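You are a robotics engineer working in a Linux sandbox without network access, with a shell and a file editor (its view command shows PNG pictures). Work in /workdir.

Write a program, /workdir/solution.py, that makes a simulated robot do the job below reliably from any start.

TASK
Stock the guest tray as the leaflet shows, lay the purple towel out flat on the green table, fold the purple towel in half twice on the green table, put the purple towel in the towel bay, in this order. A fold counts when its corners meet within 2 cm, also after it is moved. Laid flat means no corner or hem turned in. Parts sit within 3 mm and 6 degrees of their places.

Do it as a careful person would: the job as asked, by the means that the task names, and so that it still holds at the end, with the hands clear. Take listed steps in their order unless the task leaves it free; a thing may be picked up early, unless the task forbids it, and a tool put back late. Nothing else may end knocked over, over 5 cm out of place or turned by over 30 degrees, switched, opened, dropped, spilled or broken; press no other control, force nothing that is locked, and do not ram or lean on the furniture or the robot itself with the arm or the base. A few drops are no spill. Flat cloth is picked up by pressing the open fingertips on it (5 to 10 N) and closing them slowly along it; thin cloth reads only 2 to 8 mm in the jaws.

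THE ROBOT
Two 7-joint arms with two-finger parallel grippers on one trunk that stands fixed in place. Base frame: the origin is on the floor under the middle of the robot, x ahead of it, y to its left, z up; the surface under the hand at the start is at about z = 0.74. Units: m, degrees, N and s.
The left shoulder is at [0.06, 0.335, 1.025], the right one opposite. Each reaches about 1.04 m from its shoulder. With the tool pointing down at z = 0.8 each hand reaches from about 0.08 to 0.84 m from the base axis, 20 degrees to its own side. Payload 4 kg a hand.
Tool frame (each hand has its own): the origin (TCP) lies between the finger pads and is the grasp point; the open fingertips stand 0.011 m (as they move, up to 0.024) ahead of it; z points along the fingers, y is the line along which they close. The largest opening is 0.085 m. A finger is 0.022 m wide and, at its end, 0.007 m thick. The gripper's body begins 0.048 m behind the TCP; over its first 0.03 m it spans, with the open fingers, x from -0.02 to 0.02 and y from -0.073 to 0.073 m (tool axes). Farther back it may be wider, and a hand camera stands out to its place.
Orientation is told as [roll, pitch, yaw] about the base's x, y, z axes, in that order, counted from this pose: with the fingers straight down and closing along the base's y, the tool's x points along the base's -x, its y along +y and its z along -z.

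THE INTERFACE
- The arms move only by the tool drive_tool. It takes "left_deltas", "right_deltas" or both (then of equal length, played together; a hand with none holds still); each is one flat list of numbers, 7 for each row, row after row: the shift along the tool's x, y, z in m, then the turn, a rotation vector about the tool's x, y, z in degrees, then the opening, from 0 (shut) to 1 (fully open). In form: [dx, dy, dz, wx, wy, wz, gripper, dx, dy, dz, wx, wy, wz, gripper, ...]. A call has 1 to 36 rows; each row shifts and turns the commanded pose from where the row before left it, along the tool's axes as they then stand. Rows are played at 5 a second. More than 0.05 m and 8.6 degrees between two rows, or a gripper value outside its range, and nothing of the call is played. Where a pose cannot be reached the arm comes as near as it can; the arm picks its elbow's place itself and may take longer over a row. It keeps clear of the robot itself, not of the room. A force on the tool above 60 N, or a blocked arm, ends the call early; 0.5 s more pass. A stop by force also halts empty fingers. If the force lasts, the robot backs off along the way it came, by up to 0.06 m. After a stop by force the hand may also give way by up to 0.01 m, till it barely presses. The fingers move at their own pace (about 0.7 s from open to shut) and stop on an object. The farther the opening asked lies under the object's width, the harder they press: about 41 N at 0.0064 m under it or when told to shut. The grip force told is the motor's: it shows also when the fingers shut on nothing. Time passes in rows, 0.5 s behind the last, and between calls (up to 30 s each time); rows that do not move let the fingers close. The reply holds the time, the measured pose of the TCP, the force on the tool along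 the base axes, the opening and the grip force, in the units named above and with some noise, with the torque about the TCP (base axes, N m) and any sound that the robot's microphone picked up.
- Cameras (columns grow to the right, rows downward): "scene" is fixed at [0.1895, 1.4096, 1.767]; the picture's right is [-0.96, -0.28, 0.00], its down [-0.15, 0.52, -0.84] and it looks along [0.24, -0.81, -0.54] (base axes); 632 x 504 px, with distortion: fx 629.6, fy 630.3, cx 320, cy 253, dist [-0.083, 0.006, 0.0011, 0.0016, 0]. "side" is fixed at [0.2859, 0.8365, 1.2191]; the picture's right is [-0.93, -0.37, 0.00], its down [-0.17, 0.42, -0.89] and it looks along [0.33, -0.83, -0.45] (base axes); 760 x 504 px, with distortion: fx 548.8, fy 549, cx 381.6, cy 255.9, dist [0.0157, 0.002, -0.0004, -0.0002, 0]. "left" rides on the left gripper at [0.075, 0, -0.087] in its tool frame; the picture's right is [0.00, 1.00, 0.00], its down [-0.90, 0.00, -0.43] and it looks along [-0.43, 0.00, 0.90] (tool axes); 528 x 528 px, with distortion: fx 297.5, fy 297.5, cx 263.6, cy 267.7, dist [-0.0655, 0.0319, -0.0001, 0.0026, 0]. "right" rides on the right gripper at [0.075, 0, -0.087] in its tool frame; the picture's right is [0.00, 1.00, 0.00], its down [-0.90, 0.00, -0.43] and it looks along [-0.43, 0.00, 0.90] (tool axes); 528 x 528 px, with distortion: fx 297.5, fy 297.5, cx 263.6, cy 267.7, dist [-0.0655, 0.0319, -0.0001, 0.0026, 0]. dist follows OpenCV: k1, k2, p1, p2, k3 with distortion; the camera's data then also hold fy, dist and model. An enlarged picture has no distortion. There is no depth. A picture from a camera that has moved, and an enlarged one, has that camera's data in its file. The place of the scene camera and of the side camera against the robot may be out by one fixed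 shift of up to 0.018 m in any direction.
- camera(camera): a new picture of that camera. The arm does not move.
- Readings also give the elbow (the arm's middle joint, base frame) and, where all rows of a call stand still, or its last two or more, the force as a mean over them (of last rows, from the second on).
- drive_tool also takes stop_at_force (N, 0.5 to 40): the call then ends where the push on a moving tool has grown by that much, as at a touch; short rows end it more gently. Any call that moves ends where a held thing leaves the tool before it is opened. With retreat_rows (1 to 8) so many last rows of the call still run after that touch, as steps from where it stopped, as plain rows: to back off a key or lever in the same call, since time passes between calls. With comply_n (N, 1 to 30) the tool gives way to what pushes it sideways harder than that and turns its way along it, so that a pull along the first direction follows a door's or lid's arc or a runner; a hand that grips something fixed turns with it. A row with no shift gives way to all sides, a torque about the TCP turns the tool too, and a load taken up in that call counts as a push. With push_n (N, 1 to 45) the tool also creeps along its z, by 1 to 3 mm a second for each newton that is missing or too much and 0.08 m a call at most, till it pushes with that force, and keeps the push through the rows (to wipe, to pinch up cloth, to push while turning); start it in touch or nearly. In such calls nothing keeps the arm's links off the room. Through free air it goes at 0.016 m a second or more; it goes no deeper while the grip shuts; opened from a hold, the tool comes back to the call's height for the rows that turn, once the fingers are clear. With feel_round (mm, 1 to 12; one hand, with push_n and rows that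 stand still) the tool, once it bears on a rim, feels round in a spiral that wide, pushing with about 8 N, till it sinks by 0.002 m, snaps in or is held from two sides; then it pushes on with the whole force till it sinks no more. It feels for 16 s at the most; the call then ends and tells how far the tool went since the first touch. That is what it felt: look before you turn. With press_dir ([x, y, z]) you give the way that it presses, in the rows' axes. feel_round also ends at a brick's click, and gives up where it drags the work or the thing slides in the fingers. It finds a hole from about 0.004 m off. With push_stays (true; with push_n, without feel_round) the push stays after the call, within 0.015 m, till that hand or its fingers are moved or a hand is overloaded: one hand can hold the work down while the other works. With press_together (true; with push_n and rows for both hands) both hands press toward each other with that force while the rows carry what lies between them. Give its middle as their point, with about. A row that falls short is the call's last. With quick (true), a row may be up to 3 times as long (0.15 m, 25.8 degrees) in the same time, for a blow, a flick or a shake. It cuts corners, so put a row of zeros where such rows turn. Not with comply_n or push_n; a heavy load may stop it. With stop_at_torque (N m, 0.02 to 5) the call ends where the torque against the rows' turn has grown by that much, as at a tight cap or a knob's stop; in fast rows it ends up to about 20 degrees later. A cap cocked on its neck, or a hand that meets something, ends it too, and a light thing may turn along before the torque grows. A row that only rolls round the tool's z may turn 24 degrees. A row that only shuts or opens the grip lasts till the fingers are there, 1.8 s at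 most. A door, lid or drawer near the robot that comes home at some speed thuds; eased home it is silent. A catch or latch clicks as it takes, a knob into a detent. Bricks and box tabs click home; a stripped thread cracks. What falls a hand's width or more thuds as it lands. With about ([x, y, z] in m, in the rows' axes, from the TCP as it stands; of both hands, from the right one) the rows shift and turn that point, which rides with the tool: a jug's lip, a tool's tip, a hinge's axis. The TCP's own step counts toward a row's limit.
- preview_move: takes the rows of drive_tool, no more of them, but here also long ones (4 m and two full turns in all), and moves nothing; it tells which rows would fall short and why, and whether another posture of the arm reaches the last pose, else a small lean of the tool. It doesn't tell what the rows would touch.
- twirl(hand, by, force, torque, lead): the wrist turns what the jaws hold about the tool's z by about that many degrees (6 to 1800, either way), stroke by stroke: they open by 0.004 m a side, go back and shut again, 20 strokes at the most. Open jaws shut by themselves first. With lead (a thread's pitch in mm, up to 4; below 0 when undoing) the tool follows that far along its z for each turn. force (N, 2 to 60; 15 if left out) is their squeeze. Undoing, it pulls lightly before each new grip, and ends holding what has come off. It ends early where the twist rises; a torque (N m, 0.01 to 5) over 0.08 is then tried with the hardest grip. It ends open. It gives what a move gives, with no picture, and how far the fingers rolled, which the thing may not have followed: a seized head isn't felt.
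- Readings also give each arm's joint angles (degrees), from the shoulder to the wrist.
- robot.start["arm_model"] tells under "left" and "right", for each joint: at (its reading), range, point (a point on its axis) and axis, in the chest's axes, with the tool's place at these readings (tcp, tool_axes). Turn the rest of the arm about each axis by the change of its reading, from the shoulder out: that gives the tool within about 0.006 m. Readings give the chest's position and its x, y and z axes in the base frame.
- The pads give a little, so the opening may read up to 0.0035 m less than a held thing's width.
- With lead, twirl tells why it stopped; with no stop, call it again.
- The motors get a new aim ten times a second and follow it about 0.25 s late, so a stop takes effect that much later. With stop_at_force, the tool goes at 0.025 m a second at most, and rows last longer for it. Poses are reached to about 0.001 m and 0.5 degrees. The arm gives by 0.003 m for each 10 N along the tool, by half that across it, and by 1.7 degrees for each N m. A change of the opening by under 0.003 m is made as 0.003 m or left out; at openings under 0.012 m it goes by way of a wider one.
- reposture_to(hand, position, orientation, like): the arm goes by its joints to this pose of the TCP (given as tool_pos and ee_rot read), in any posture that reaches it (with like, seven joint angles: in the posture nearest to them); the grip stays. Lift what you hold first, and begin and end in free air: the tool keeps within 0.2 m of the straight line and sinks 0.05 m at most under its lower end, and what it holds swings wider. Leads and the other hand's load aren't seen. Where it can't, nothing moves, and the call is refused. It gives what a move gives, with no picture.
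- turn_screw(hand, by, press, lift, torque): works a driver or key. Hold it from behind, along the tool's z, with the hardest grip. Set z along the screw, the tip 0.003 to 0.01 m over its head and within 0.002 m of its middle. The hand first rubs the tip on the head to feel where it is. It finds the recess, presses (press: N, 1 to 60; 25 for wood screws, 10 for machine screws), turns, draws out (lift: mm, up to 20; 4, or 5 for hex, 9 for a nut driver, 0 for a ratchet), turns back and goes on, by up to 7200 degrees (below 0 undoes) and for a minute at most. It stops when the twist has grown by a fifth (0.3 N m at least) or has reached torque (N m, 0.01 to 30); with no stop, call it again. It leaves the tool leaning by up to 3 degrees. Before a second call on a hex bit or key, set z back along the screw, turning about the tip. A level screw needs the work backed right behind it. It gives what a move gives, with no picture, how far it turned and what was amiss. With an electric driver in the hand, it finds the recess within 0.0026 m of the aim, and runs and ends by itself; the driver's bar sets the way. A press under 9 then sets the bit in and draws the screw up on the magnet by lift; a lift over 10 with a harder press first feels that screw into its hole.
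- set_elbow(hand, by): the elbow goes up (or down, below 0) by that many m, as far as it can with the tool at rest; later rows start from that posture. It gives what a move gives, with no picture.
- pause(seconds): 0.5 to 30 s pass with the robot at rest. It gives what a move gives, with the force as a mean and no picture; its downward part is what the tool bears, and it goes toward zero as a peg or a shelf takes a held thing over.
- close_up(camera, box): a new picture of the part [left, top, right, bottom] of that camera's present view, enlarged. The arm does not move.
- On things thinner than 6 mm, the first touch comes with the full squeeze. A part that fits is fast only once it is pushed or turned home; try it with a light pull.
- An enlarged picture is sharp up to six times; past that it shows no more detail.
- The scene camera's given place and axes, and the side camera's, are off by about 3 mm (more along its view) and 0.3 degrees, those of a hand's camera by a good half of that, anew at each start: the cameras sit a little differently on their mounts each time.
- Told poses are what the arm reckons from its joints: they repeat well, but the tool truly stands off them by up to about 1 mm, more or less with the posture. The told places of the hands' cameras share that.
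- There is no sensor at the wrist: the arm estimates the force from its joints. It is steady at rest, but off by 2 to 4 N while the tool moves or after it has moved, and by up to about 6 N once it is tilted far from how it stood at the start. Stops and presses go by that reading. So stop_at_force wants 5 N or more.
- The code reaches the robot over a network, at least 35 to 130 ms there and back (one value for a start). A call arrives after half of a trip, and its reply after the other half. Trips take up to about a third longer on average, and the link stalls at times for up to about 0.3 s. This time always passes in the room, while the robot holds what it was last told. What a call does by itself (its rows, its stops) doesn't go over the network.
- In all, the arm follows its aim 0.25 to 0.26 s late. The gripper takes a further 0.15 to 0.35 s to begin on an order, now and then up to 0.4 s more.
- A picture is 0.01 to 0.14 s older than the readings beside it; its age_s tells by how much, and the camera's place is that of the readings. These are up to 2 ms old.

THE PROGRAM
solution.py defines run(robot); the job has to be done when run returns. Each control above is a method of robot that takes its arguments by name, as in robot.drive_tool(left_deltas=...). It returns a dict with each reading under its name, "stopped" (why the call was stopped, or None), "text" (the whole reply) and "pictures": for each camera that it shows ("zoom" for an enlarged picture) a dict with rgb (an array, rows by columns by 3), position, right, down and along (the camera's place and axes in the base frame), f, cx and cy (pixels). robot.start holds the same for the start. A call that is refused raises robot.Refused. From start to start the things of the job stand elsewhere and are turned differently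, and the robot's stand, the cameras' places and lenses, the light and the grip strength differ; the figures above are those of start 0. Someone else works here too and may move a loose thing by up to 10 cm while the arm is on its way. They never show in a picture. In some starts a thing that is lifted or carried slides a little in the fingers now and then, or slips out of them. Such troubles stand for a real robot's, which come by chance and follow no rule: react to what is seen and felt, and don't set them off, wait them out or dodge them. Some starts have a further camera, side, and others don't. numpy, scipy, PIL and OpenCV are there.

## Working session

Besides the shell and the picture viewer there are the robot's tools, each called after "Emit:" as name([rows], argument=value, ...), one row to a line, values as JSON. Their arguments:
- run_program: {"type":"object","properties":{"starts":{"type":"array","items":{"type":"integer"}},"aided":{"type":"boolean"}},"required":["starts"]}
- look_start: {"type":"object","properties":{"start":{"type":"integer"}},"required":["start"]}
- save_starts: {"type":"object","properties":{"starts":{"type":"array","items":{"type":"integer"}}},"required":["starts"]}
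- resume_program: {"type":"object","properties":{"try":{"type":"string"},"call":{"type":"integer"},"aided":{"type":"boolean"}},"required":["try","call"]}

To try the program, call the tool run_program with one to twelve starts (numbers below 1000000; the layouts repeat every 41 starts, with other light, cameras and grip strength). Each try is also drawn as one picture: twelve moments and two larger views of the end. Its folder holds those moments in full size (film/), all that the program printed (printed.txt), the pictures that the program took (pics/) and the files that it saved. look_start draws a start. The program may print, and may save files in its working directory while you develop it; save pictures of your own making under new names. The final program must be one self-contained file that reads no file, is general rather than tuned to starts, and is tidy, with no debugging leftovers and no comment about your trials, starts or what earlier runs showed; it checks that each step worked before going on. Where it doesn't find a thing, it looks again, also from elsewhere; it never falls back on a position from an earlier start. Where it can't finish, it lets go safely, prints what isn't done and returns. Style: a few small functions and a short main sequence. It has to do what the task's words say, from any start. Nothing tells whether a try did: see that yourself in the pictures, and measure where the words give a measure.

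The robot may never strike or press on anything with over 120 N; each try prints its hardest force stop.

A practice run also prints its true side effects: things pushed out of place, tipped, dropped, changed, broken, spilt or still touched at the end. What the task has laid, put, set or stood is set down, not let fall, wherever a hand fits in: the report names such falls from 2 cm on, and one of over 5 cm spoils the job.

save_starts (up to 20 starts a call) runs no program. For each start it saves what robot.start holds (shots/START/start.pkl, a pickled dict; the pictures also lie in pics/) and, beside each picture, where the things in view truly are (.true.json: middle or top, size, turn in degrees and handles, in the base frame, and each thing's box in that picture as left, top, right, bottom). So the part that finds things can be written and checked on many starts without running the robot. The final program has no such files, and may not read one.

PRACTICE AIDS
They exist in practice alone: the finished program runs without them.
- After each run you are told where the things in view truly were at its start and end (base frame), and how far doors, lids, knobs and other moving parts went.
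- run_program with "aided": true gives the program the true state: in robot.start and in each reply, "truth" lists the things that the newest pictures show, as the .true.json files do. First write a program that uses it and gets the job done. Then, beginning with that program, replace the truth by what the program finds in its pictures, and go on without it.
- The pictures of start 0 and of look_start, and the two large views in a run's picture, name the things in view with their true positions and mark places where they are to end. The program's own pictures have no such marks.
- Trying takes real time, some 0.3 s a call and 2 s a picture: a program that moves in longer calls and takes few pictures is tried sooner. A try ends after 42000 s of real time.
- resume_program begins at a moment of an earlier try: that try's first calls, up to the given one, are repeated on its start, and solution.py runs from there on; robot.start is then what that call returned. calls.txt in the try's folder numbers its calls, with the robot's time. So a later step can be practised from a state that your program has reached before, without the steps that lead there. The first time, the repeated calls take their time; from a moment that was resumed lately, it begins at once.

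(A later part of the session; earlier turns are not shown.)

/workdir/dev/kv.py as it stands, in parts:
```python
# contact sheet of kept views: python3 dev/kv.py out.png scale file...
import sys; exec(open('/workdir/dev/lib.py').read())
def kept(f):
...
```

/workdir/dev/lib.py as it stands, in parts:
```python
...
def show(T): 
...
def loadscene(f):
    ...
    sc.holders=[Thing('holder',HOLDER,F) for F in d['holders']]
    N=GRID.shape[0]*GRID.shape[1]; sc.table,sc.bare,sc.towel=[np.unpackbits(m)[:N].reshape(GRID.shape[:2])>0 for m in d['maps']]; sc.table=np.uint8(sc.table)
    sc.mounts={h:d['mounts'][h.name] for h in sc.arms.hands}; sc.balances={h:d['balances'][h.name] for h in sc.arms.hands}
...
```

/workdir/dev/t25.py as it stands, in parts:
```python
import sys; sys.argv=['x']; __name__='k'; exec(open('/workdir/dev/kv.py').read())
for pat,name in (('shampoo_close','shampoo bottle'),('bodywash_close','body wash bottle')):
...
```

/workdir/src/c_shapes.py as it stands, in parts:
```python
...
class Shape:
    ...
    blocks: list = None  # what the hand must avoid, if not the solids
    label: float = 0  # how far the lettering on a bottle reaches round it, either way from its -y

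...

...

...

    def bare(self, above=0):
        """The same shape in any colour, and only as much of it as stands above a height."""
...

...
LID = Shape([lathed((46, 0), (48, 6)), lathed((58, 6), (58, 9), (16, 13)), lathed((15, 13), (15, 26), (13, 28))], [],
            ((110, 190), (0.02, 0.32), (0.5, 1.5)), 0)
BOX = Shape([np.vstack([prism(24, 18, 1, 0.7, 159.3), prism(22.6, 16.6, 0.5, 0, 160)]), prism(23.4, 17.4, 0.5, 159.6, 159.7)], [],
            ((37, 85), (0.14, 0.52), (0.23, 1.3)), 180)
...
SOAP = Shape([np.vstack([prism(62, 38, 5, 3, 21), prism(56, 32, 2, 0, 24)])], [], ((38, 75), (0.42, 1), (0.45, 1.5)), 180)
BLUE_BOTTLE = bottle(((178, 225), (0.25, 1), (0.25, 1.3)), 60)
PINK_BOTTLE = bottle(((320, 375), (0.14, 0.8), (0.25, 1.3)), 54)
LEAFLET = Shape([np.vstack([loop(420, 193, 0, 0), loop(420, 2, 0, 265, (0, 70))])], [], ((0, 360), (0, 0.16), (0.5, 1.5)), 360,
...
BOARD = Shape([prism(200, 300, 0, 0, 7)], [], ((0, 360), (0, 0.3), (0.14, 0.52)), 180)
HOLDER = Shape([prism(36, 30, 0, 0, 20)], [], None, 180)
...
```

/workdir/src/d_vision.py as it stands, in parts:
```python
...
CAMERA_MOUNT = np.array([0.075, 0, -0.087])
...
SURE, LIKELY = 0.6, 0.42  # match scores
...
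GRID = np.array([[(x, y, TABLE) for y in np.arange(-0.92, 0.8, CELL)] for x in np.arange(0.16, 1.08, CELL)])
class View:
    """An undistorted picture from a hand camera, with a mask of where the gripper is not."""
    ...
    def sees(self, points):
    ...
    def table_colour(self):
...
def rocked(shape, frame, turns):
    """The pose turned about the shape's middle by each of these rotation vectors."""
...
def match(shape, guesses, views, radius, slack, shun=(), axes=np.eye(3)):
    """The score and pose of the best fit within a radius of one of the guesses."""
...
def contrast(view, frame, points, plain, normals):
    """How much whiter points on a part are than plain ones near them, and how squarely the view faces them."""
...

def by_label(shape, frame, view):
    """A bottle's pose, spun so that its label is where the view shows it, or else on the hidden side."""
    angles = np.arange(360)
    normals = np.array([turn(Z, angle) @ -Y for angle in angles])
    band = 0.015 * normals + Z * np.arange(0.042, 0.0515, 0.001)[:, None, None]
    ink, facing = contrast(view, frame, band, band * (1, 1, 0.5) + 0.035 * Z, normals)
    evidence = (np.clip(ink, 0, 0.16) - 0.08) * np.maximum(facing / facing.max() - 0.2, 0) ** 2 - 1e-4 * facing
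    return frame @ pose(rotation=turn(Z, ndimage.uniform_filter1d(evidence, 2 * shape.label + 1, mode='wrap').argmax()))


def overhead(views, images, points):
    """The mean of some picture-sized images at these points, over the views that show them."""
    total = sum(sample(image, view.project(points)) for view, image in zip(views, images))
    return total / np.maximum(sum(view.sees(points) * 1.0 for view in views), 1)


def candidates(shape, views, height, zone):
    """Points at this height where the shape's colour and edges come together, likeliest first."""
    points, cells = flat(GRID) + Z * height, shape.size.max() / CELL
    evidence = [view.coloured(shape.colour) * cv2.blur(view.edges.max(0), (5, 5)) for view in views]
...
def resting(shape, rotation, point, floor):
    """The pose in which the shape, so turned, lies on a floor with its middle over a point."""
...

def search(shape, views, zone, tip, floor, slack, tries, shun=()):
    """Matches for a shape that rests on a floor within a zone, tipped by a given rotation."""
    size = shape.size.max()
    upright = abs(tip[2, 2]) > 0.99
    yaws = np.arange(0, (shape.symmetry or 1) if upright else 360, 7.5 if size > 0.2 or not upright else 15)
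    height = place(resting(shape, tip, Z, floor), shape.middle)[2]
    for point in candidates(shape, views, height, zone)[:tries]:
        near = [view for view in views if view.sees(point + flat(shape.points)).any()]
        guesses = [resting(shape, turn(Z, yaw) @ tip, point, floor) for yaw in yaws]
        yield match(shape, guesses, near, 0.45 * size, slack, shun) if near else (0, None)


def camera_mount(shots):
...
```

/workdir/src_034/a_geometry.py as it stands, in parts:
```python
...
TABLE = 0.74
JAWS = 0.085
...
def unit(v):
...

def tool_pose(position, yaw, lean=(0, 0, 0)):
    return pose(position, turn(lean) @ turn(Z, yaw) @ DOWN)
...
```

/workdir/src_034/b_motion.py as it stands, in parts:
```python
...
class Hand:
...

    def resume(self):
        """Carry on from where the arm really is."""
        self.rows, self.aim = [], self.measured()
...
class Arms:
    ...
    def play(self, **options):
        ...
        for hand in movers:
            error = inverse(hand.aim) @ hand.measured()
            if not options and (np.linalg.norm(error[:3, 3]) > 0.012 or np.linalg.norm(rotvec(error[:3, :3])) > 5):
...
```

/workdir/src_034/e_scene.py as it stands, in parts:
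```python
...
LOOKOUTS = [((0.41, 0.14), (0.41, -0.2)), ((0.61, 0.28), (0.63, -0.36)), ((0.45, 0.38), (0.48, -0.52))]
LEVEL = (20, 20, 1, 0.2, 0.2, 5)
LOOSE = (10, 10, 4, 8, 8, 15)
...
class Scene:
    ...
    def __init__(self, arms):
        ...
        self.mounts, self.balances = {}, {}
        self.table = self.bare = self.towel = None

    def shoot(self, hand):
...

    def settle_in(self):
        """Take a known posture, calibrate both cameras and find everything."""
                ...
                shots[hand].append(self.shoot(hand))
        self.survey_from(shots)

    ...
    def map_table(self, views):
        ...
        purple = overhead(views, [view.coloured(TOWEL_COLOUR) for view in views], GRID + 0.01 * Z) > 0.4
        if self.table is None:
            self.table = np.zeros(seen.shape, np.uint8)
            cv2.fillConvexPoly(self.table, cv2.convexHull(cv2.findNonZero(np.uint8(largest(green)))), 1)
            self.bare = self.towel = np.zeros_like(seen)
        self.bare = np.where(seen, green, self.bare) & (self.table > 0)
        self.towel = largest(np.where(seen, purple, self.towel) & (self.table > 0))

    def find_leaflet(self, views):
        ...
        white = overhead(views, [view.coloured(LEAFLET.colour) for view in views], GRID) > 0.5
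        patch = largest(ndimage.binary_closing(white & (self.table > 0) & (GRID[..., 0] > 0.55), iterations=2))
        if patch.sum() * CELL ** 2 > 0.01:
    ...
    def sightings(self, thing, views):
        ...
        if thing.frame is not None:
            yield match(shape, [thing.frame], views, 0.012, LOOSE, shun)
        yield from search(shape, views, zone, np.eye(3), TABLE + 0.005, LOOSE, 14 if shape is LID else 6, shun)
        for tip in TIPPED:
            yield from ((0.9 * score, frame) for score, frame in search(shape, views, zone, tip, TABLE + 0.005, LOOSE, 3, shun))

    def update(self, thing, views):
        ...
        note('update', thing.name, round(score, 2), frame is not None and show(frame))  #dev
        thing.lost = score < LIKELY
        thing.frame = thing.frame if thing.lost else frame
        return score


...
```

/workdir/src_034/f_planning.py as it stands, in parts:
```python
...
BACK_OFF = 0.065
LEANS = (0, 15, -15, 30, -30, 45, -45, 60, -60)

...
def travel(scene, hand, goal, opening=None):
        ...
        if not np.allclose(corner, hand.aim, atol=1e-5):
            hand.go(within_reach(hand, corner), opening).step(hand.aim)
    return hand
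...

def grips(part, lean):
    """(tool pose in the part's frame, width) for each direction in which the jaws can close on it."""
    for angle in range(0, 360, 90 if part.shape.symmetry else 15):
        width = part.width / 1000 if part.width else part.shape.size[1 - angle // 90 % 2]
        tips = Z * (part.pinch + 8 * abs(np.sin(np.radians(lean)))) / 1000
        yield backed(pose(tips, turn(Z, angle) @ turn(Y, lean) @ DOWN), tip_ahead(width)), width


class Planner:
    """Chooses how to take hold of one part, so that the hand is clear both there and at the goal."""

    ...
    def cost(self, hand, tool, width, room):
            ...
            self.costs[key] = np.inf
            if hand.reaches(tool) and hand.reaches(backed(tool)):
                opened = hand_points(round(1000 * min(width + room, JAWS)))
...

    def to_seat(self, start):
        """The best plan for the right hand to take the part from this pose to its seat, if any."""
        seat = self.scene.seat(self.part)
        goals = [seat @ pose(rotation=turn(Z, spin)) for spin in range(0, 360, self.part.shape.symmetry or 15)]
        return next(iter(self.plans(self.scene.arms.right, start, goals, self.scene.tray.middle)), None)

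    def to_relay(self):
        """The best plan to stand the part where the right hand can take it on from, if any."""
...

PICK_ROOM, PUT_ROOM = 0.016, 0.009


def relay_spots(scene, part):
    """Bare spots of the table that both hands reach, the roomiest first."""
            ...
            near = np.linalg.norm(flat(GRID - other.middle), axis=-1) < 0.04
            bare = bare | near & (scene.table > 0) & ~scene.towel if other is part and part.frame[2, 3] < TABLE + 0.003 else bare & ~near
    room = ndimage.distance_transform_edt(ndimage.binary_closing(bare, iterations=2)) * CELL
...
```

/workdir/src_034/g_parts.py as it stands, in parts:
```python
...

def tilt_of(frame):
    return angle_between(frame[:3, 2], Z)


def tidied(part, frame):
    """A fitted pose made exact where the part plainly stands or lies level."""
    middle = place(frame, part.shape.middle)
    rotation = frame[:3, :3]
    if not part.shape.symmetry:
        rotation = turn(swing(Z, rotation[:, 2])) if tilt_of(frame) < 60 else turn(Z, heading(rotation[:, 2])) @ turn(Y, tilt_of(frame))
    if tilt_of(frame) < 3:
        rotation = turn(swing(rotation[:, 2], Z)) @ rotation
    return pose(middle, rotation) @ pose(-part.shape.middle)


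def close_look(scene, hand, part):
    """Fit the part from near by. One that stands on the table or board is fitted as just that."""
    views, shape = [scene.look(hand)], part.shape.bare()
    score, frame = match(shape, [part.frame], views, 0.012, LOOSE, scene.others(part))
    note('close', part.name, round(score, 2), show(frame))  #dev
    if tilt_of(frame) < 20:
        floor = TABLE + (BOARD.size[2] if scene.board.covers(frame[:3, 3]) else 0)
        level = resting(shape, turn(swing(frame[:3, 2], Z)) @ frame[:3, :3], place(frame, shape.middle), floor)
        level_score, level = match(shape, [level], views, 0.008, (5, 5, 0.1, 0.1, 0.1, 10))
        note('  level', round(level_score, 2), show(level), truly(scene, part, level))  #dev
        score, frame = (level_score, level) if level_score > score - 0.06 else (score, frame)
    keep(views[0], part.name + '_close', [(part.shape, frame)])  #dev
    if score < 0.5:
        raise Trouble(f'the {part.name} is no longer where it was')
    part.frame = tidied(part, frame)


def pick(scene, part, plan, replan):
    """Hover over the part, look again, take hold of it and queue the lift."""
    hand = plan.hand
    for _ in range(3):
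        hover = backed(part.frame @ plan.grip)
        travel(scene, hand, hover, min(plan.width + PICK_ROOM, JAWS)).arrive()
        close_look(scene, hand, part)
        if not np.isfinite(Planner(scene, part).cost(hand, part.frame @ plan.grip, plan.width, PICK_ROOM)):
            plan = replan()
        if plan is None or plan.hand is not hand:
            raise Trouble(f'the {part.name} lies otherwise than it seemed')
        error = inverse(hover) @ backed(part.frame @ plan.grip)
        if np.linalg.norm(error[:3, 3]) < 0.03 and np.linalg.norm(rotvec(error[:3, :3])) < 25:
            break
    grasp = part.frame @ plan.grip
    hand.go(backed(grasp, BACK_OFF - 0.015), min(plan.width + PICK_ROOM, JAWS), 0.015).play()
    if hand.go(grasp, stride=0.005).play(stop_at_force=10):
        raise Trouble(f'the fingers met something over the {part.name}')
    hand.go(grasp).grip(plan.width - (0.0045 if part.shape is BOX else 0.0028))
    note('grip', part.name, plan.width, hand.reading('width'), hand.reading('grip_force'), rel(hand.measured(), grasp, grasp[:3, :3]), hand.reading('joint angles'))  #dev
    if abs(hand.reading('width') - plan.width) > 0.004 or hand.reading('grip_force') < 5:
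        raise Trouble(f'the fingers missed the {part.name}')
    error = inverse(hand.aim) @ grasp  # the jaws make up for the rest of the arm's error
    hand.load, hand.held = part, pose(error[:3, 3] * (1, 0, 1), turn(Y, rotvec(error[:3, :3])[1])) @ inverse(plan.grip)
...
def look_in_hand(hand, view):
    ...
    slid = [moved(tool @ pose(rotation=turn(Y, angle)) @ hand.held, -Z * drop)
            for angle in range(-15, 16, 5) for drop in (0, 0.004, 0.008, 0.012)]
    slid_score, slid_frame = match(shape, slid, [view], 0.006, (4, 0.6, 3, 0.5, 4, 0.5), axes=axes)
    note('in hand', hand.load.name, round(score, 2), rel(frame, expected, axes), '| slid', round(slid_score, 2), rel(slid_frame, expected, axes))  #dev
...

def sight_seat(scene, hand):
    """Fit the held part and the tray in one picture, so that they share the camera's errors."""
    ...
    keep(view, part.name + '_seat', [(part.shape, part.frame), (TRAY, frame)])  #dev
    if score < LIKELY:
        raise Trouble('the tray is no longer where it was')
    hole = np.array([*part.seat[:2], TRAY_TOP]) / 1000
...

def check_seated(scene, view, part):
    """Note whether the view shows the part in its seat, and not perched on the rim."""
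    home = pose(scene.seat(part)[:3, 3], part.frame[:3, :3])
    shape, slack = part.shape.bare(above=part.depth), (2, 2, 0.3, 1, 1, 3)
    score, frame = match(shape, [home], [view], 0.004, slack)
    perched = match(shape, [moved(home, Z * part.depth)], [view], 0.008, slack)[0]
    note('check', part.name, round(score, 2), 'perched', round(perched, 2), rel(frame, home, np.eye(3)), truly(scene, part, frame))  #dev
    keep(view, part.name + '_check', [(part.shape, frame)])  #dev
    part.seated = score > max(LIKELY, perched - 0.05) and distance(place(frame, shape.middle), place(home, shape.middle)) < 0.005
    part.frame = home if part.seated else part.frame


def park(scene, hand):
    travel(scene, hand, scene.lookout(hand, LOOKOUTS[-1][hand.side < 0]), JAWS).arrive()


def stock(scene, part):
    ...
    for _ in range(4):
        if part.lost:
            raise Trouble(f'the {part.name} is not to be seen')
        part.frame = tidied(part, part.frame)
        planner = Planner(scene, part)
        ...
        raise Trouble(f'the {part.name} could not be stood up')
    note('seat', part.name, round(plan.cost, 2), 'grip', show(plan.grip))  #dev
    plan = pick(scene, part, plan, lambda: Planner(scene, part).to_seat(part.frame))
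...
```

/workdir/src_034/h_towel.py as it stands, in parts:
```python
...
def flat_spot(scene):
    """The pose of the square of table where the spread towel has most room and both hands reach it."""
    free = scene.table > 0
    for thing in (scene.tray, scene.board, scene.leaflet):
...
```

```bash
cd /workdir && cat > dev/sub.py <<'E'
def sub(p,a,b):
    p='/workdir/src/'+p; s=open(p).read(); assert s.count(a)==1,(p,a,s.count(a)); open(p,'w').write(s.replace(a,b))
def func(p,name,new):
    """replace a top-level def (or method when name is indented)"""
    import re
    p='/workdir/src/'+p; s=open(p).read(); ind=len(name)-len(name.lstrip())
    m=re.search(r'^%sdef %s\(.*\n(?:(?:%s.*|\s*)\n)*'%(' '*ind,name.strip(),' '*(ind+1)),s+'\n',re.M); assert m,(p,name)
    body=m.group(0); tail=body[len(body.rstrip('\n')):]
    open(p,'w').write((s[:m.start()]+(new.strip('\n')+tail if new.strip() else '')+s[m.end():]).rstrip('\n')+'\n')
E
python3 - <<'E'
import sys; sys.path.insert(0,'/workdir/dev')
from sub import *
sub('c_shapes.py',"label: float = 0  # how far the lettering on a bottle reaches round it, either way from its -y","label: tuple = None  # the angles from its -y between which a bottle is lettered")
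sub('c_shapes.py',"(0.25, 1.3)), 60)","(0.25, 1.3)), (-60, 60))")
sub('c_shapes.py',"(0.25, 1.3)), 54)","(0.25, 1.3)), (-58, 50))")
func('d_vision.py','by_label','''
def by_label(shape, frame, view):
    """A bottle's pose, spun so that its label is where the view shows it, or else on the hidden side."""
    normals = np.array([turn(Z, angle) @ -Y for angle in range(360)])
    band = 0.015 * normals + Z * np.arange(0.042, 0.0515, 0.001)[:, None, None]
    ink, facing = contrast(view, frame, band, band * (1, 1, 0.5) + 0.035 * Z, normals)
    evidence = (np.clip(ink, 0, 0.16) - 0.08) * np.maximum(unit(facing) - 0.02, 0) ** 2 - 1e-4 * unit(facing)
    spins = (np.arange(360)[:, None] + np.arange(*shape.label)) % 360
    return frame @ pose(rotation=turn(Z, evidence[spins].sum(1).argmax()))


def by_print(frame, views):
    """A toothbrush box's pose, turned end for end if its dark characters are not on its upper half."""
    normals = np.array([Y, -Y])
    marks = np.array([(x, 0, z) for x in (-0.006, -0.004, 0.004, 0.006) for z in np.arange(0.105, 0.14, 0.002)])[:, None] + 0.009 * normals
    seen = [contrast(view, frame, marks, marks * (1, 1, -1) + 0.16 * Z, normals) for view in views]
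    lighter = sum(ink @ np.maximum(facing - 0.1, 0) for ink, facing in seen)
    return frame @ pose(0.16 * Z, turn(Y, 180)) if lighter > 0 else frame
''')
E
python3 dev/t25.py; cat > dev/t26.py <<'E'
import sys; sys.argv=['x']; __name__='k'; exec(open('/workdir/dev/kv.py').read())
for f in sorted(glob.glob(f'runs/016*/v*toothbrushbox_close.pkl')):
    v,items,d=kept(f); sh,F=items[0]
    normals = np.array([Y, -Y])
    marks = np.array([(x, 0, z) for x in (-0.006, -0.004, 0.004, 0.006) for z in np.arange(0.105, 0.14, 0.002)])[:, None] + 0.009 * normals
    print(f[9:20],*contrast(v,F,marks,marks*(1,1,-1)+0.16*Z,normals))
E
python3 dev/t26.py
```

```text
016_start1/v198_shampoo camera off label 29 err 0.4
016_start1/v209_shampoo camera off label -168 err 12.6
016_start20/v306_shampoo camera off label 33 err 1.0
016_start20/v327_shampoo camera off label 37 err 1.6
016_start20/v338_shampoo camera off label 80 err 0.5
016_start20/v369_shampoo camera off label 116 err -63.6
016_start4/v286_shampoo camera off label 31 err 2.0
016_start4/v297_shampoo camera off label 75 err 1.2
016_start1/v226_bodywash camera off label 28 err 0.5
016_start1/v237_bodywash camera off label 149 err -26.7
016_start20/v387_bodywash camera off label -80 err 2.4
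016_start20/v407_bodywash camera off label -139 err 45.7
016_start20/v418_bodywash camera off label -51 err 0.4
016_start4/v314_bodywash camera off label 31 err 1.3
016_start4/v325_bodywash camera off label 75 err 1.0
start1/v069 [0.0898 0.1073] [-0.0059 -0.0874]
start1/v080 [ 0.1389 -0.2224] [-0.4203  0.3415]
start1/v103 [0.2793 0.0989] [-0.0048 -0.0887]
start1/v115 [0.1008 0.0659] [-0.0333 -0.0584]
start20/v09 [0.0293 0.0663] [-0.042  -0.0508]
start20/v10 [-0.2553  0.0917] [ 0.3478 -0.4269]
start20/v11 [0.0539 0.0781] [-0.0511 -0.042 ]
start20/v12 [ 0.0024 -0.0585] [-0.0661 -0.0266]
start20/v19 [0.1481 0.1535] [-0.0283 -0.0628]
start4/v164 [0.113  0.0864] [-0.0168 -0.0766]
start4/v175 [0.0596 0.0631] [-0.0567 -0.0347]
start4/v204 [0.116  0.2579] [-0.0681 -0.0259]
start4/v215 [-0.2831 -0.3212] [ 0.5782 -0.636 ]
```

```bash
cd /workdir && python3 - <<'E'
import sys; sys.path.insert(0,'/workdir/dev')
from sub import *
sub('c_shapes.py',"(-60, 60))","(-59, 61))"); sub('c_shapes.py',"(-58, 50))","(-57, 51))")
# ---- motion
sub('b_motion.py','''    def resume(self):
        """Carry on''','''    def holds(self):
        return self.reading('grip_force') > 5 and self.reading('width') > self.opening + 0.001

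    def resume(self):
        """Carry on''')
# ---- vision: search with a separate colour for scoring
func('d_vision.py','search','''
def search(shape, views, zone, tip, floor, slack, tries, shun=()):
    """Matches for a shape that rests on a floor within a zone, tipped by a given rotation."""
    size = shape.size.max()
    upright = abs(tip[2, 2]) > 0.99
    yaws = np.arange(0, (shape.symmetry or 1) if upright else 360, 7.5 if size > 0.2 or not upright else 15)
    height = place(resting(shape, tip, Z, floor), shape.middle)[2]
    for point in candidates(shape, views, height, zone)[:tries]:
        near = [view for view in views if view.sees(point + flat(shape.points)).any()]
        guesses = [resting(shape, turn(Z, yaw) @ tip, point, floor) for yaw in yaws]
        yield match(shape.lit(tip), guesses, near, 0.45 * size, slack, shun) if near else (0, None)
''')
sub('c_shapes.py','''    def bare(self''','''    def lit(self, attitude):
        """The same shape, allowed to look brighter if it is tipped over, with its sides to the light."""
        return self if attitude[2, 2] > 0.7 else replace(self, colour=(*self.colour[:2], (self.colour[2][0], 1.5)))

    def bare(self''')
# ---- scene
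func('e_scene.py','    settle_in','''
    def tour(self):
        """Pictures from all lookouts, taken from somewhat other places on each tour."""
        shift = TOUR_SHIFTS[self.tours % len(TOUR_SHIFTS)]
        self.tours += 1
        shots = {hand: [] for hand in self.arms.hands}
        for spots in LOOKOUTS:
            for hand, spot in zip(self.arms.hands, spots):
                travel(self, hand, within_reach(hand, self.lookout(hand, np.add(spot, shift))), JAWS)
            self.arms.play()
            for hand in self.arms.hands:
                shots[hand].append(self.shoot(hand))
        return shots

    def settle_in(self):
        """Take a known posture, calibrate both cameras and find everything."""
        for hand, spot in zip(self.arms.hands, LOOKOUTS[0]):
            hand.reposture(self.lookout(hand, spot))
        shots = self.tour()
        for hand, taken in shots.items():
            self.mounts[hand] = camera_mount(taken)
            table = np.median([View(*shot, self.mounts[hand]).table_colour() for shot in taken], axis=0)
            self.balances[hand] = np.array([0.6, 0.75, 0.66]) / table
        self.survey(shots)
        self.holders = [Thing('holder', HOLDER, part.frame) for part in self.parts if part.shape is BOX and not part.lost]
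''')
func('e_scene.py','    survey_from','')
func('e_scene.py','    survey','''
    def survey(self, shots):
        """Find everything in the pictures of a tour."""
        views = [View(*shot, self.mounts[hand], self.balances[hand]) for hand in shots for shot in shots[hand]]
        self.map_table(views)
        for thing in (self.tray, self.board):
            self.update(thing, views)
        if self.leaflet.lost:
            self.find_leaflet(views)
        for part in sorted(self.parts, key=lambda part: part.lost):
            if part.seated:
                part.frame = pose(self.seat(part)[:3, 3], part.frame[:3, :3])
            else:
                self.update(part, views)
''')
sub('e_scene.py',"LEVEL = (20,","TOUR_SHIFTS = [(0, 0), (0, -0.03), (0.06, -0.08), (-0.03, 0.07)]\nLEVEL = (20,")
sub('e_scene.py',"        self.table = self.bare = self.towel = None\n","        self.table = self.bare = self.towel = np.zeros(GRID.shape[:2], bool)\n        self.tours = 0\n")
sub('e_scene.py','''        if self.table is None:
            self.table = np.zeros(seen.shape, np.uint8)
            cv2.fillConvexPoly(self.table, cv2.convexHull(cv2.findNonZero(np.uint8(largest(green)))), 1)
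            self.bare = self.towel = np.zeros_like(seen)
        self.bare = np.where(seen, green, self.bare) & (self.table > 0)
        self.towel = largest(np.where(seen, purple, self.towel) & (self.table > 0))''','''        if not self.table.any():
            self.table = cv2.fillConvexPoly(np.uint8(self.table), cv2.convexHull(cv2.findNonZero(np.uint8(largest(green)))), 1) > 0
        self.bare = np.where(seen, green, self.bare) & self.table
        self.towel = largest(np.where(seen, purple, self.towel) & self.table)''')
sub('e_scene.py',"white & (self.table > 0) &","white & self.table &")
sub('e_scene.py','''            yield match(shape, [thing.frame], views, 0.012, LOOSE, shun)
        yield from search(shape, views, zone, np.eye(3), TABLE + 0.005, LOOSE, 14 if shape is LID else 6, shun)
        for tip in TIPPED:
            yield from ((0.9 * score, frame) for score, frame in search(shape, views, zone, tip, TABLE + 0.005, LOOSE, 3, shun))
''','''            yield match(shape.lit(thing.frame), [thing.frame], views, 0.012, LOOSE, shun)
        for floor in (TABLE + 0.005, TABLE + 0.025):
            yield from search(shape, views, zone, np.eye(3), floor, LOOSE, 14 if shape is LID else 6, shun)
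            for tips in (TIPPED[:2 if shape.symmetry else 1], TIPPED[2:]):
                for found in zip(*(search(shape, views, zone, tip, floor, LOOSE, 3, shun) for tip in tips)):
                    score, frame = max(found, key=lambda entry: entry[0])
                    yield 0.9 * score, frame
''')
sub('e_scene.py','''        thing.lost = score < LIKELY
        thing.frame = thing.frame if thing.lost else frame
        return score
''','''        thing.lost = score < LIKELY
        if not thing.lost:
            thing.frame = by_print(frame, views) if thing.shape is BOX and lies(frame) else frame
''')
sub('a_geometry.py','''def tool_pose(''','''def tilt_of(frame):
    return angle_between(frame[:3, 2], Z)


def lies(frame):
    return abs(frame[2, 2]) < 0.5


def tool_pose(''')
# ---- planning
func('f_planning.py','cell_of','')
sub('f_planning.py',"LEANS = (0, 15, -15, 30, -30, 45, -45, 60, -60)","PICK_ROOM, PUT_ROOM = 0.016, 0.009  # how much wider than a part the jaws open\nLEANS = sorted(range(-165, 181, 15), key=abs)")
sub('f_planning.py',"PICK_ROOM, PUT_ROOM = 0.016, 0.009\n\n\ndef relay","def relay")
sub('f_planning.py',"hand.go(within_reach(hand, corner), opening).step(hand.aim)","hand.go(within_reach(hand, corner), opening, 0.025 if hand.load else 0.045).step(hand.aim)")
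func('f_planning.py','grips','''
def grips(part, lean):
    """(tool pose in the part's frame, width) for each direction in which the jaws can close on it."""
    sine, cosine, middle = abs(np.sin(np.radians(lean))), np.cos(np.radians(lean)), part.shape.middle
    tips = middle + (Z * (part.pinch + 8 * sine) / 1000 - middle) * cosine
    for angle in range(0, 360, 90 if part.shape.symmetry else 15):
        width = part.width / 1000 if part.width else part.shape.size[1 - angle // 90 % 2]
        past_axis = (min(width, 0.056) - 0.015) / 4 * sine ** 2
        yield backed(pose(tips, turn(Z, angle) @ turn(Y, lean) @ DOWN), tip_ahead(width) - past_axis), width
''')
func('f_planning.py','    plans','''
    def viewing(self, tool, goal):
        """What it costs if the camera at this pose has a poor view of the seat and the tray."""
        camera, hole = place(tool, CAMERA_MOUNT) + Z * self.part.depth, goal[:3, 3] + Z * self.part.depth
        hidden = self.obstacles.gaps(np.linspace(camera, hole, 30)[:-6]).min() < 0.003
        return 2.5 * hidden + angle_between(flat(tool[:3, 0]), flat(self.scene.tray.middle - hole)) / 90

    def plans(self, hand, start, goals, seating=False):
        """The possible plans to take the part from a pose to one of the goals, best first."""
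        found = []
        for lean in LEANS:
            if found and min(plan.cost for plan in found) < abs(lean) / 15 + 1.5:
                break
            for grip, width in grips(self.part, lean):
                pick = start @ grip
                if abs(pick[2, 1]) > 0.4 or np.isinf(self.cost(hand, pick, width, PICK_ROOM)):
                    continue
                yaw = hand.unwound(pick)
                cost = (self.cost(hand, pick, width, PICK_ROOM) + abs(lean) / 20 + abs(yaw - hand.yaw) / 500
                        + 2 * abs(pick[2, 1]) + max(angle_between(pick[:3, 2], -Z) - 45, 0) / 20)
                for goal in goals:
                    put = goal @ grip
                    total = cost + self.cost(hand, put, width, PUT_ROOM)
                    if np.isfinite(total):
                        total += abs(hand.unwound(put) - yaw) / 400 + (self.viewing(put, goal) if seating else 0)
                        found.append(Plan(total, hand, grip, width, goal))
        return sorted(found, key=lambda plan: plan.cost)
''')
func('f_planning.py','    to_seat','''
    def to_seat(self, start):
        """The best plan for the right hand to take the part from this pose to its seat, if any."""
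        seat, shape = self.scene.seat(self.part), self.part.shape
        goals = [seat @ pose(rotation=turn(Z, spin)) for spin in range(0, 360, 360 if shape.label else shape.symmetry or 15)]
        return next(iter(self.plans(self.scene.arms.right, start, goals, seating=True)), None)
''')
sub('f_planning.py',"bare | near & (scene.table > 0) & ~scene.towel","bare | near & scene.table & ~scene.towel")
sub('f_planning.py',"            if hand.reaches(tool) and hand.reaches(backed(tool)):","            if tool[2, 2] < -0.2 and hand.reaches(tool) and hand.reaches(backed(tool)):")
sub('h_towel.py',"free = scene.table > 0","free = scene.table")
# ---- parts
func('g_parts.py','tilt_of','')
func('g_parts.py','tidied','''
def tidied(part, frame):
    """A fitted pose made exact where the part plainly stands level. A round part keeps its spin, or is given one."""
    rotation = frame[:3, :3]
    if not part.shape.symmetry and lies(frame):
        rotation = turn(Z, heading(rotation[:, 2])) @ turn(Y, tilt_of(frame))
    elif not part.shape.symmetry:
        rotation = turn(swing(part.frame[:3, 2], rotation[:, 2])) @ part.frame[:3, :3]
    if tilt_of(frame) < 3:
        rotation = turn(swing(rotation[:, 2], Z)) @ rotation
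    return pose(place(frame, part.shape.middle), rotation) @ pose(-part.shape.middle)
''')
func('g_parts.py','close_look','''
def close_look(scene, hand, part):
    """Fit the part from near by. One that rests on the table or board is fitted as just that."""
    view, shape = scene.look(hand), part.shape.bare()
    score, frame = match(shape, [part.frame], [view], 0.012, LOOSE, scene.others(part))
    note('close', part.name, round(score, 2), show(frame))  #dev
    floor = TABLE + (BOARD.size[2] if scene.board.covers(place(frame, shape.middle)) else 0)
    rolls = [frame[:3, :3] @ turn(Z, roll) for roll in ((0, 90) if shape.symmetry and lies(frame) else (0,))]
    levels = [resting(shape, levelled(roll), place(frame, shape.middle), floor) for roll in rolls]
    level_score, level = match(shape, levels, [view], 0.008, (5, 5, 0.1, 0.1, 0.1, 10))
    note('  level', round(level_score, 2), show(level), truly(scene, part, level))  #dev
    if level_score > score - 0.06:
        score, frame = level_score, level
    keep(view, part.name + '_close', [(part.shape, frame)])  #dev
    if score < 0.5:
        raise Trouble(f'the {part.name} is no longer where it was')
    part.frame = tidied(part, frame)
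    return view


def find_label(scene, hand, part):
    """Look at a standing bottle from one side after another, until its label has been seen."""
    for _ in range(4):
        planner = Planner(scene, part)
        tools = [part.frame @ grip for grip, width in grips(part, 0) if np.isfinite(planner.cost(hand, part.frame @ grip, width, PICK_ROOM))]
        if not tools:
            return
        tool = min(tools, key=lambda tool: abs(angle_between(tool[:3, 0], -part.frame[:3, 1]) - 35))
        travel(scene, hand, backed(tool), part.shape.size[0] + PICK_ROOM).arrive()
        view = close_look(scene, hand, part)
        part.frame = by_label(part.shape, part.frame, view)
        note('label', show(part.frame), truly(scene, part, part.frame))  #dev
        if angle_between(flat(view.position - part.middle), -part.frame[:3, 1]) < 80:
            return


def squeeze(hand, part, width):
    """Close on a part no harder than it takes: a toothbrush box would be crushed by jaws that shut."""
    hand.grip(width - (0.0045 if part.shape is BOX else 0.0028))
    if hand.reading('grip_force') < 9:
        hand.grip(hand.opening - 0.0032)
    if abs(hand.reading('width') - width) > 0.004 or not hand.holds():
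        raise Trouble(f'the fingers missed the {part.name}')
''')
sub('a_geometry.py','''def tool_pose(''','''def levelled(rotation):
    """The nearest rotation that has one of its axes upright."""
    axis = rotation[:, abs(rotation[2]).argmax()]
    return turn(swing(axis, Z * np.sign(axis[2]))) @ rotation


def tool_pose(''')
sub('g_parts.py',"    hand.go(grasp).grip(plan.width - (0.0045 if part.shape is BOX else 0.0028))\n","    squeeze(hand.go(grasp), part, plan.width)\n")
sub('g_parts.py','''    if abs(hand.reading('width') - plan.width) > 0.004 or hand.reading('grip_force') < 5:
        raise Trouble(f'the fingers missed the {part.name}')
    error = inverse(hand.aim)''','''    error = inverse(hand.aim)''')
sub('g_parts.py','''            for angle in range(-15, 16, 5) for drop in (0, 0.004, 0.008, 0.012)]
    slid_score, slid_frame = match(shape, slid, [view], 0.006, (4, 0.6, 3, 0.5, 4, 0.5), axes=axes)''','''            for angle in range(-15, 16, 3) for drop in np.arange(0, 0.013, 0.002)]
    slid_score, slid_frame = match(shape, slid, [view], 0.003, (2, 0.6, 2, 0.5, 3, 0.5), axes=axes)''')
sub('g_parts.py','''    if score < LIKELY:
        raise Trouble('the tray is no''','''    if score < SURE:
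        raise Trouble('the tray is no''')
func('g_parts.py','check_seated','''
def check_seated(scene, view, part):
    """Note whether the view shows the part in its seat, and not perched on the rim or cocked."""
    home = pose(scene.seat(part)[:3, 3], levelled(part.frame[:3, :3]))
    shape = part.shape.bare(above=part.depth)
    score, frame = match(shape, [home], [view], 0.004, (2, 2, 0.3, 1, 1, 3))
    astray = [moved(each, Z * part.depth / 2) for each in rocked(shape, home, [turn(Z, yaw) @ X * 7 for yaw in range(0, 360, 45)])]
    astray_score, astray = match(shape, [*astray, moved(home, Z * part.depth)], [view], 0.008, (3, 3, 1, 2, 2, 3))
    raised = place(astray, shape.middle)[2] - place(home, shape.middle)[2] > 0.0018
    note('check', part.name, round(score, 2), 'astray', round(astray_score, 2), rel(astray, home, np.eye(3)), 'home', rel(frame, home, np.eye(3)), truly(scene, part, frame))  #dev
    keep(view, part.name + '_check', [(part.shape, home)])  #dev
    part.seated = (score > LIKELY and distance(place(frame, shape.middle), place(home, shape.middle)) < 0.005
                   and not (raised and astray_score > score + 0.03))
    part.frame = home if part.seated else astray
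''')
sub('g_parts.py','''        if part.lost:
            raise Trouble(f'the {part.name} is not to be seen')
''','''        for thing in (scene.tray, part):
            if thing.lost:
                raise Trouble(f'the {thing.name} is not to be seen')
''')
sub('g_parts.py','''    note('seat', part.name''','''    if part.shape.label:
        find_label(scene, right, part)
        plan = Planner(scene, part).to_seat(part.frame) or plan
    note('seat', part.name''')
sub('g_parts.py','''def sight_seat(''','''def put_aside(scene, hand):
    """Set the held part down on a free spot of the table, upright if the grip allows it."""
    part, grip = hand.load, inverse(hand.held)
    planner = Planner(scene, part)
    for tip, spot in itertools.product([np.eye(3), levelled((hand.aim @ hand.held)[:3, :3])], relay_spots(scene, part)):
        goals = [resting(part.shape, turn(Z, yaw) @ tip, spot, TABLE) for yaw in range(0, 360, 15)]
        costs = [planner.cost(hand, goal @ grip, hand.reading('width'), PUT_ROOM) + abs(hand.unwound(goal @ grip) - hand.yaw) / 400
                 for goal in goals]
        if np.isfinite(min(costs)):
            return set_down(scene, hand.shift(0.025 * Z, stride=0.012), goals[np.argmin(costs)])


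def sight_seat(''')
E
python3 - <<'E'
p='/workdir/dev/lib.py'; s=open(p).read(); s=s.replace("; sc.table=np.uint8(sc.table)",""); open(p,'w').write(s)
E
cat > dev/t27.py <<'E'
import sys; A=sys.argv[1:]; sys.argv=['x']; __name__='k'; exec(open('/workdir/dev/kv.py').read())
class S:
    def seat(s,p): return s.F
def note(*a): print('   ',*a)
def keep(*a): pass
for f in sorted(glob.glob(f'runs/{A[0]}_start*/v*_check.pkl'),key=lambda f:f.split('_')[-2]):
    v,items,d=kept(f); sh,F=items[0]; part=[p for p in parts_in_order() if p.shape is sh][0]; DEV['truth']=d['truth']
    s=S(); s.F=pose((*F[:2,3],TABLE+part.seat[2]/1000)); part.frame=F; print(f[9:-10],end='')
    check_seated(s,v,part)
    if not part.seated: print('        NOT SEATED')
E
python3 dev/t27.py 016 | sed 's/  */ /g; s/home .*TRUE//; s/_[a-z]* check//'
```

```text
start4/v339 body wash 0.86 astray 0.82 [ 0.5 3.8 10.6] r[ 5.8 -0.7 -0.2]  err [-0.2 -0.2 0.1] yaw -83.0 tilt 0 z 0.788
start20/v432 body wash 0.86 astray 0.8 [-0.1 3. 10.6] r[6.2 0.9 0.3]  err [0.5 1. 0.1] yaw 67.0 tilt 0 z 0.788
start1/v251 body wash 0.84 astray 0.75 [-2.7 1.8 10.6] r[3.8 5.1 0.4]  err [ 0.4 -0.1 0. ] yaw -91.0 tilt 0 z 0.788
start4/v132 cup 0.83 astray 0.65 [1.9 2. 6. ] r[ 4.5 -3.9 0.1]  err [-0.8 -0.6 0.3] yaw -114.0 tilt 0 z 0.791
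start20/v039 cup 0.84 astray 0.72 [3.5 1.1 5.9] r[ 4. -4. -0.1]  err [-0.8 0.2 0.5] yaw -106.0 tilt 0 z 0.791
start1/v039 cup 0.78 astray 0.69 [-0.9 -0.8 5.9] r[-3.8 4.2 -0. ]  err [-0.3 0.2 0.3] yaw -124.0 tilt 0 z 0.791
start4/v160 lid 0.75 astray 0.67 [-0.5 -1.4 2.9] r[-5. 0.1 -0.2]  err [-0.5 0.3 0.9] yaw -114.0 tilt 0 z 0.836
start20/v087 lid 0.67 astray 0.61 [-0.9 -0.7 3.1] r[-0.1 5.8 0.1]  err [0.5 0.8 1. ] yaw -108.0 tilt 0 z 0.836
start1/v066 lid 0.66 astray 0.6 [0.5 1.4 2.7] r[ 6.3 -0.4 -0.3]  err [ 0.4 -0.3 1. ] yaw -91.0 tilt 0 z 0.836
start4/v311 shampoo 0.9 astray 0.82 [ 3.2 3.1 10.5] r[ 3.7 -5.4 -0.2]  err [ 0. -0.4 0.1] yaw -144.0 tilt 0 z 0.788
start20/v383 shampoo 0.89 astray 0.82 [ 3.9 3.9 10.6] r[ 5.3 -5.5 0.2]  err [0.4 0.4 0.1] yaw -156.0 tilt 0 z 0.788
start1/v223 shampoo 0.91 astray 0.85 [-6.2 -1.3 10.4] r[-1.6 7.7 0.3]  err [ 0.6 -0.1 0.1] yaw -91.0 tilt 0 z 0.788
start4/v283 soap 0.95 astray 0.94 [-2.2 -1.3 6.4] r[ 4.6 -5.4 0.6]  err [ 0.1 -0.6 -0.1] yaw -69.0 tilt 0 z 0.776
start20/v303 soap 0.92 astray 0.92 [-4.8 -5.2 14.5] r[0.5 0.9 1.5]  err [ 0.5 1.3 -3. ] yaw -41.0 tilt 7 z 0.779
start1/v195 soap 0.95 astray 0.95 [2.6 3.2 7. ] r[ 3.3 4.6 -1.4]  err [ 0.9 0.6 -0.1] yaw -78.0 tilt 0 z 0.776
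start4/v256 soap dish 0.89 astray 0.9 [ 0.5 -0.2 -1.1] r[-2.5 -0.6 -0.7]  err [-1.2 -0.4 0.5] yaw 110.0 tilt 0 z 0.769
start20/v275 soap dish 0.9 astray 0.9 [-0.9 -0.9 1.9] r[-3.3 4.9 0.7]  err [ 0.2 0.3 -2. ] yaw -41.0 tilt 7 z 0.772
start20/v235 soap dish 0.86 astray 0.91 [ 0.6 -1.5 4.3] r[ 0.5 -1.9 -0.4]  err [ 0.5 2.4 -5. ] yaw -41.0 tilt 0 z 0.775
 NOT SEATED
start1/v168 soap dish 0.92 astray 0.93 [-0.7 -0.4 -1.4] r[-1. -0.3 0.2]  err [1.4 0.9 0.5] yaw 103.0 tilt 0 z 0.769
start4/v201 toothbrush box 0.87 astray 0.81 [ 0.2 19.4 11. ] r[ 7.3 0. -0.9]  err [ 0.5 -1.1 0.1] yaw 111.0 tilt 0 z 0.825
start4/v229 toothbrush box 0.87 astray 0.67 [-9.7 -2.6 10.8] r[-1.7 5.6 0.5]  err [-0.5 -0.6 -0.1] yaw -69.0 tilt 0 z 0.825
start20/v115 toothbrush box 0.79 astray 0.58 [12.6 11.4 11.2] r[ 5.5 -5.8 -0.3]  err [0.3 0.2 0. ] yaw -41.0 tilt 0 z 0.825
start20/v206 toothbrush box 0.88 astray 0.72 [-13.2 14.8 11.1] r[ 5. 5.1 -0.4]  err [0.4 1.1 0. ] yaw -41.0 tilt 0 z 0.825
start1/v100 toothbrush box 0.75 astray 0.59 [-9.6 -0.5 11. ] r[-0.5 6.4 -0.3]  err [-0. -0.3 0. ] yaw -77.0 tilt 0 z 0.825
start1/v135 toothbrush box 0.87 astray 0.63 [-1.5 13.9 10.9] r[ 6. 0.8 -0.4]  err [ 0. -0.6 0. ] yaw -77.0 tilt 0 z 0.825
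```

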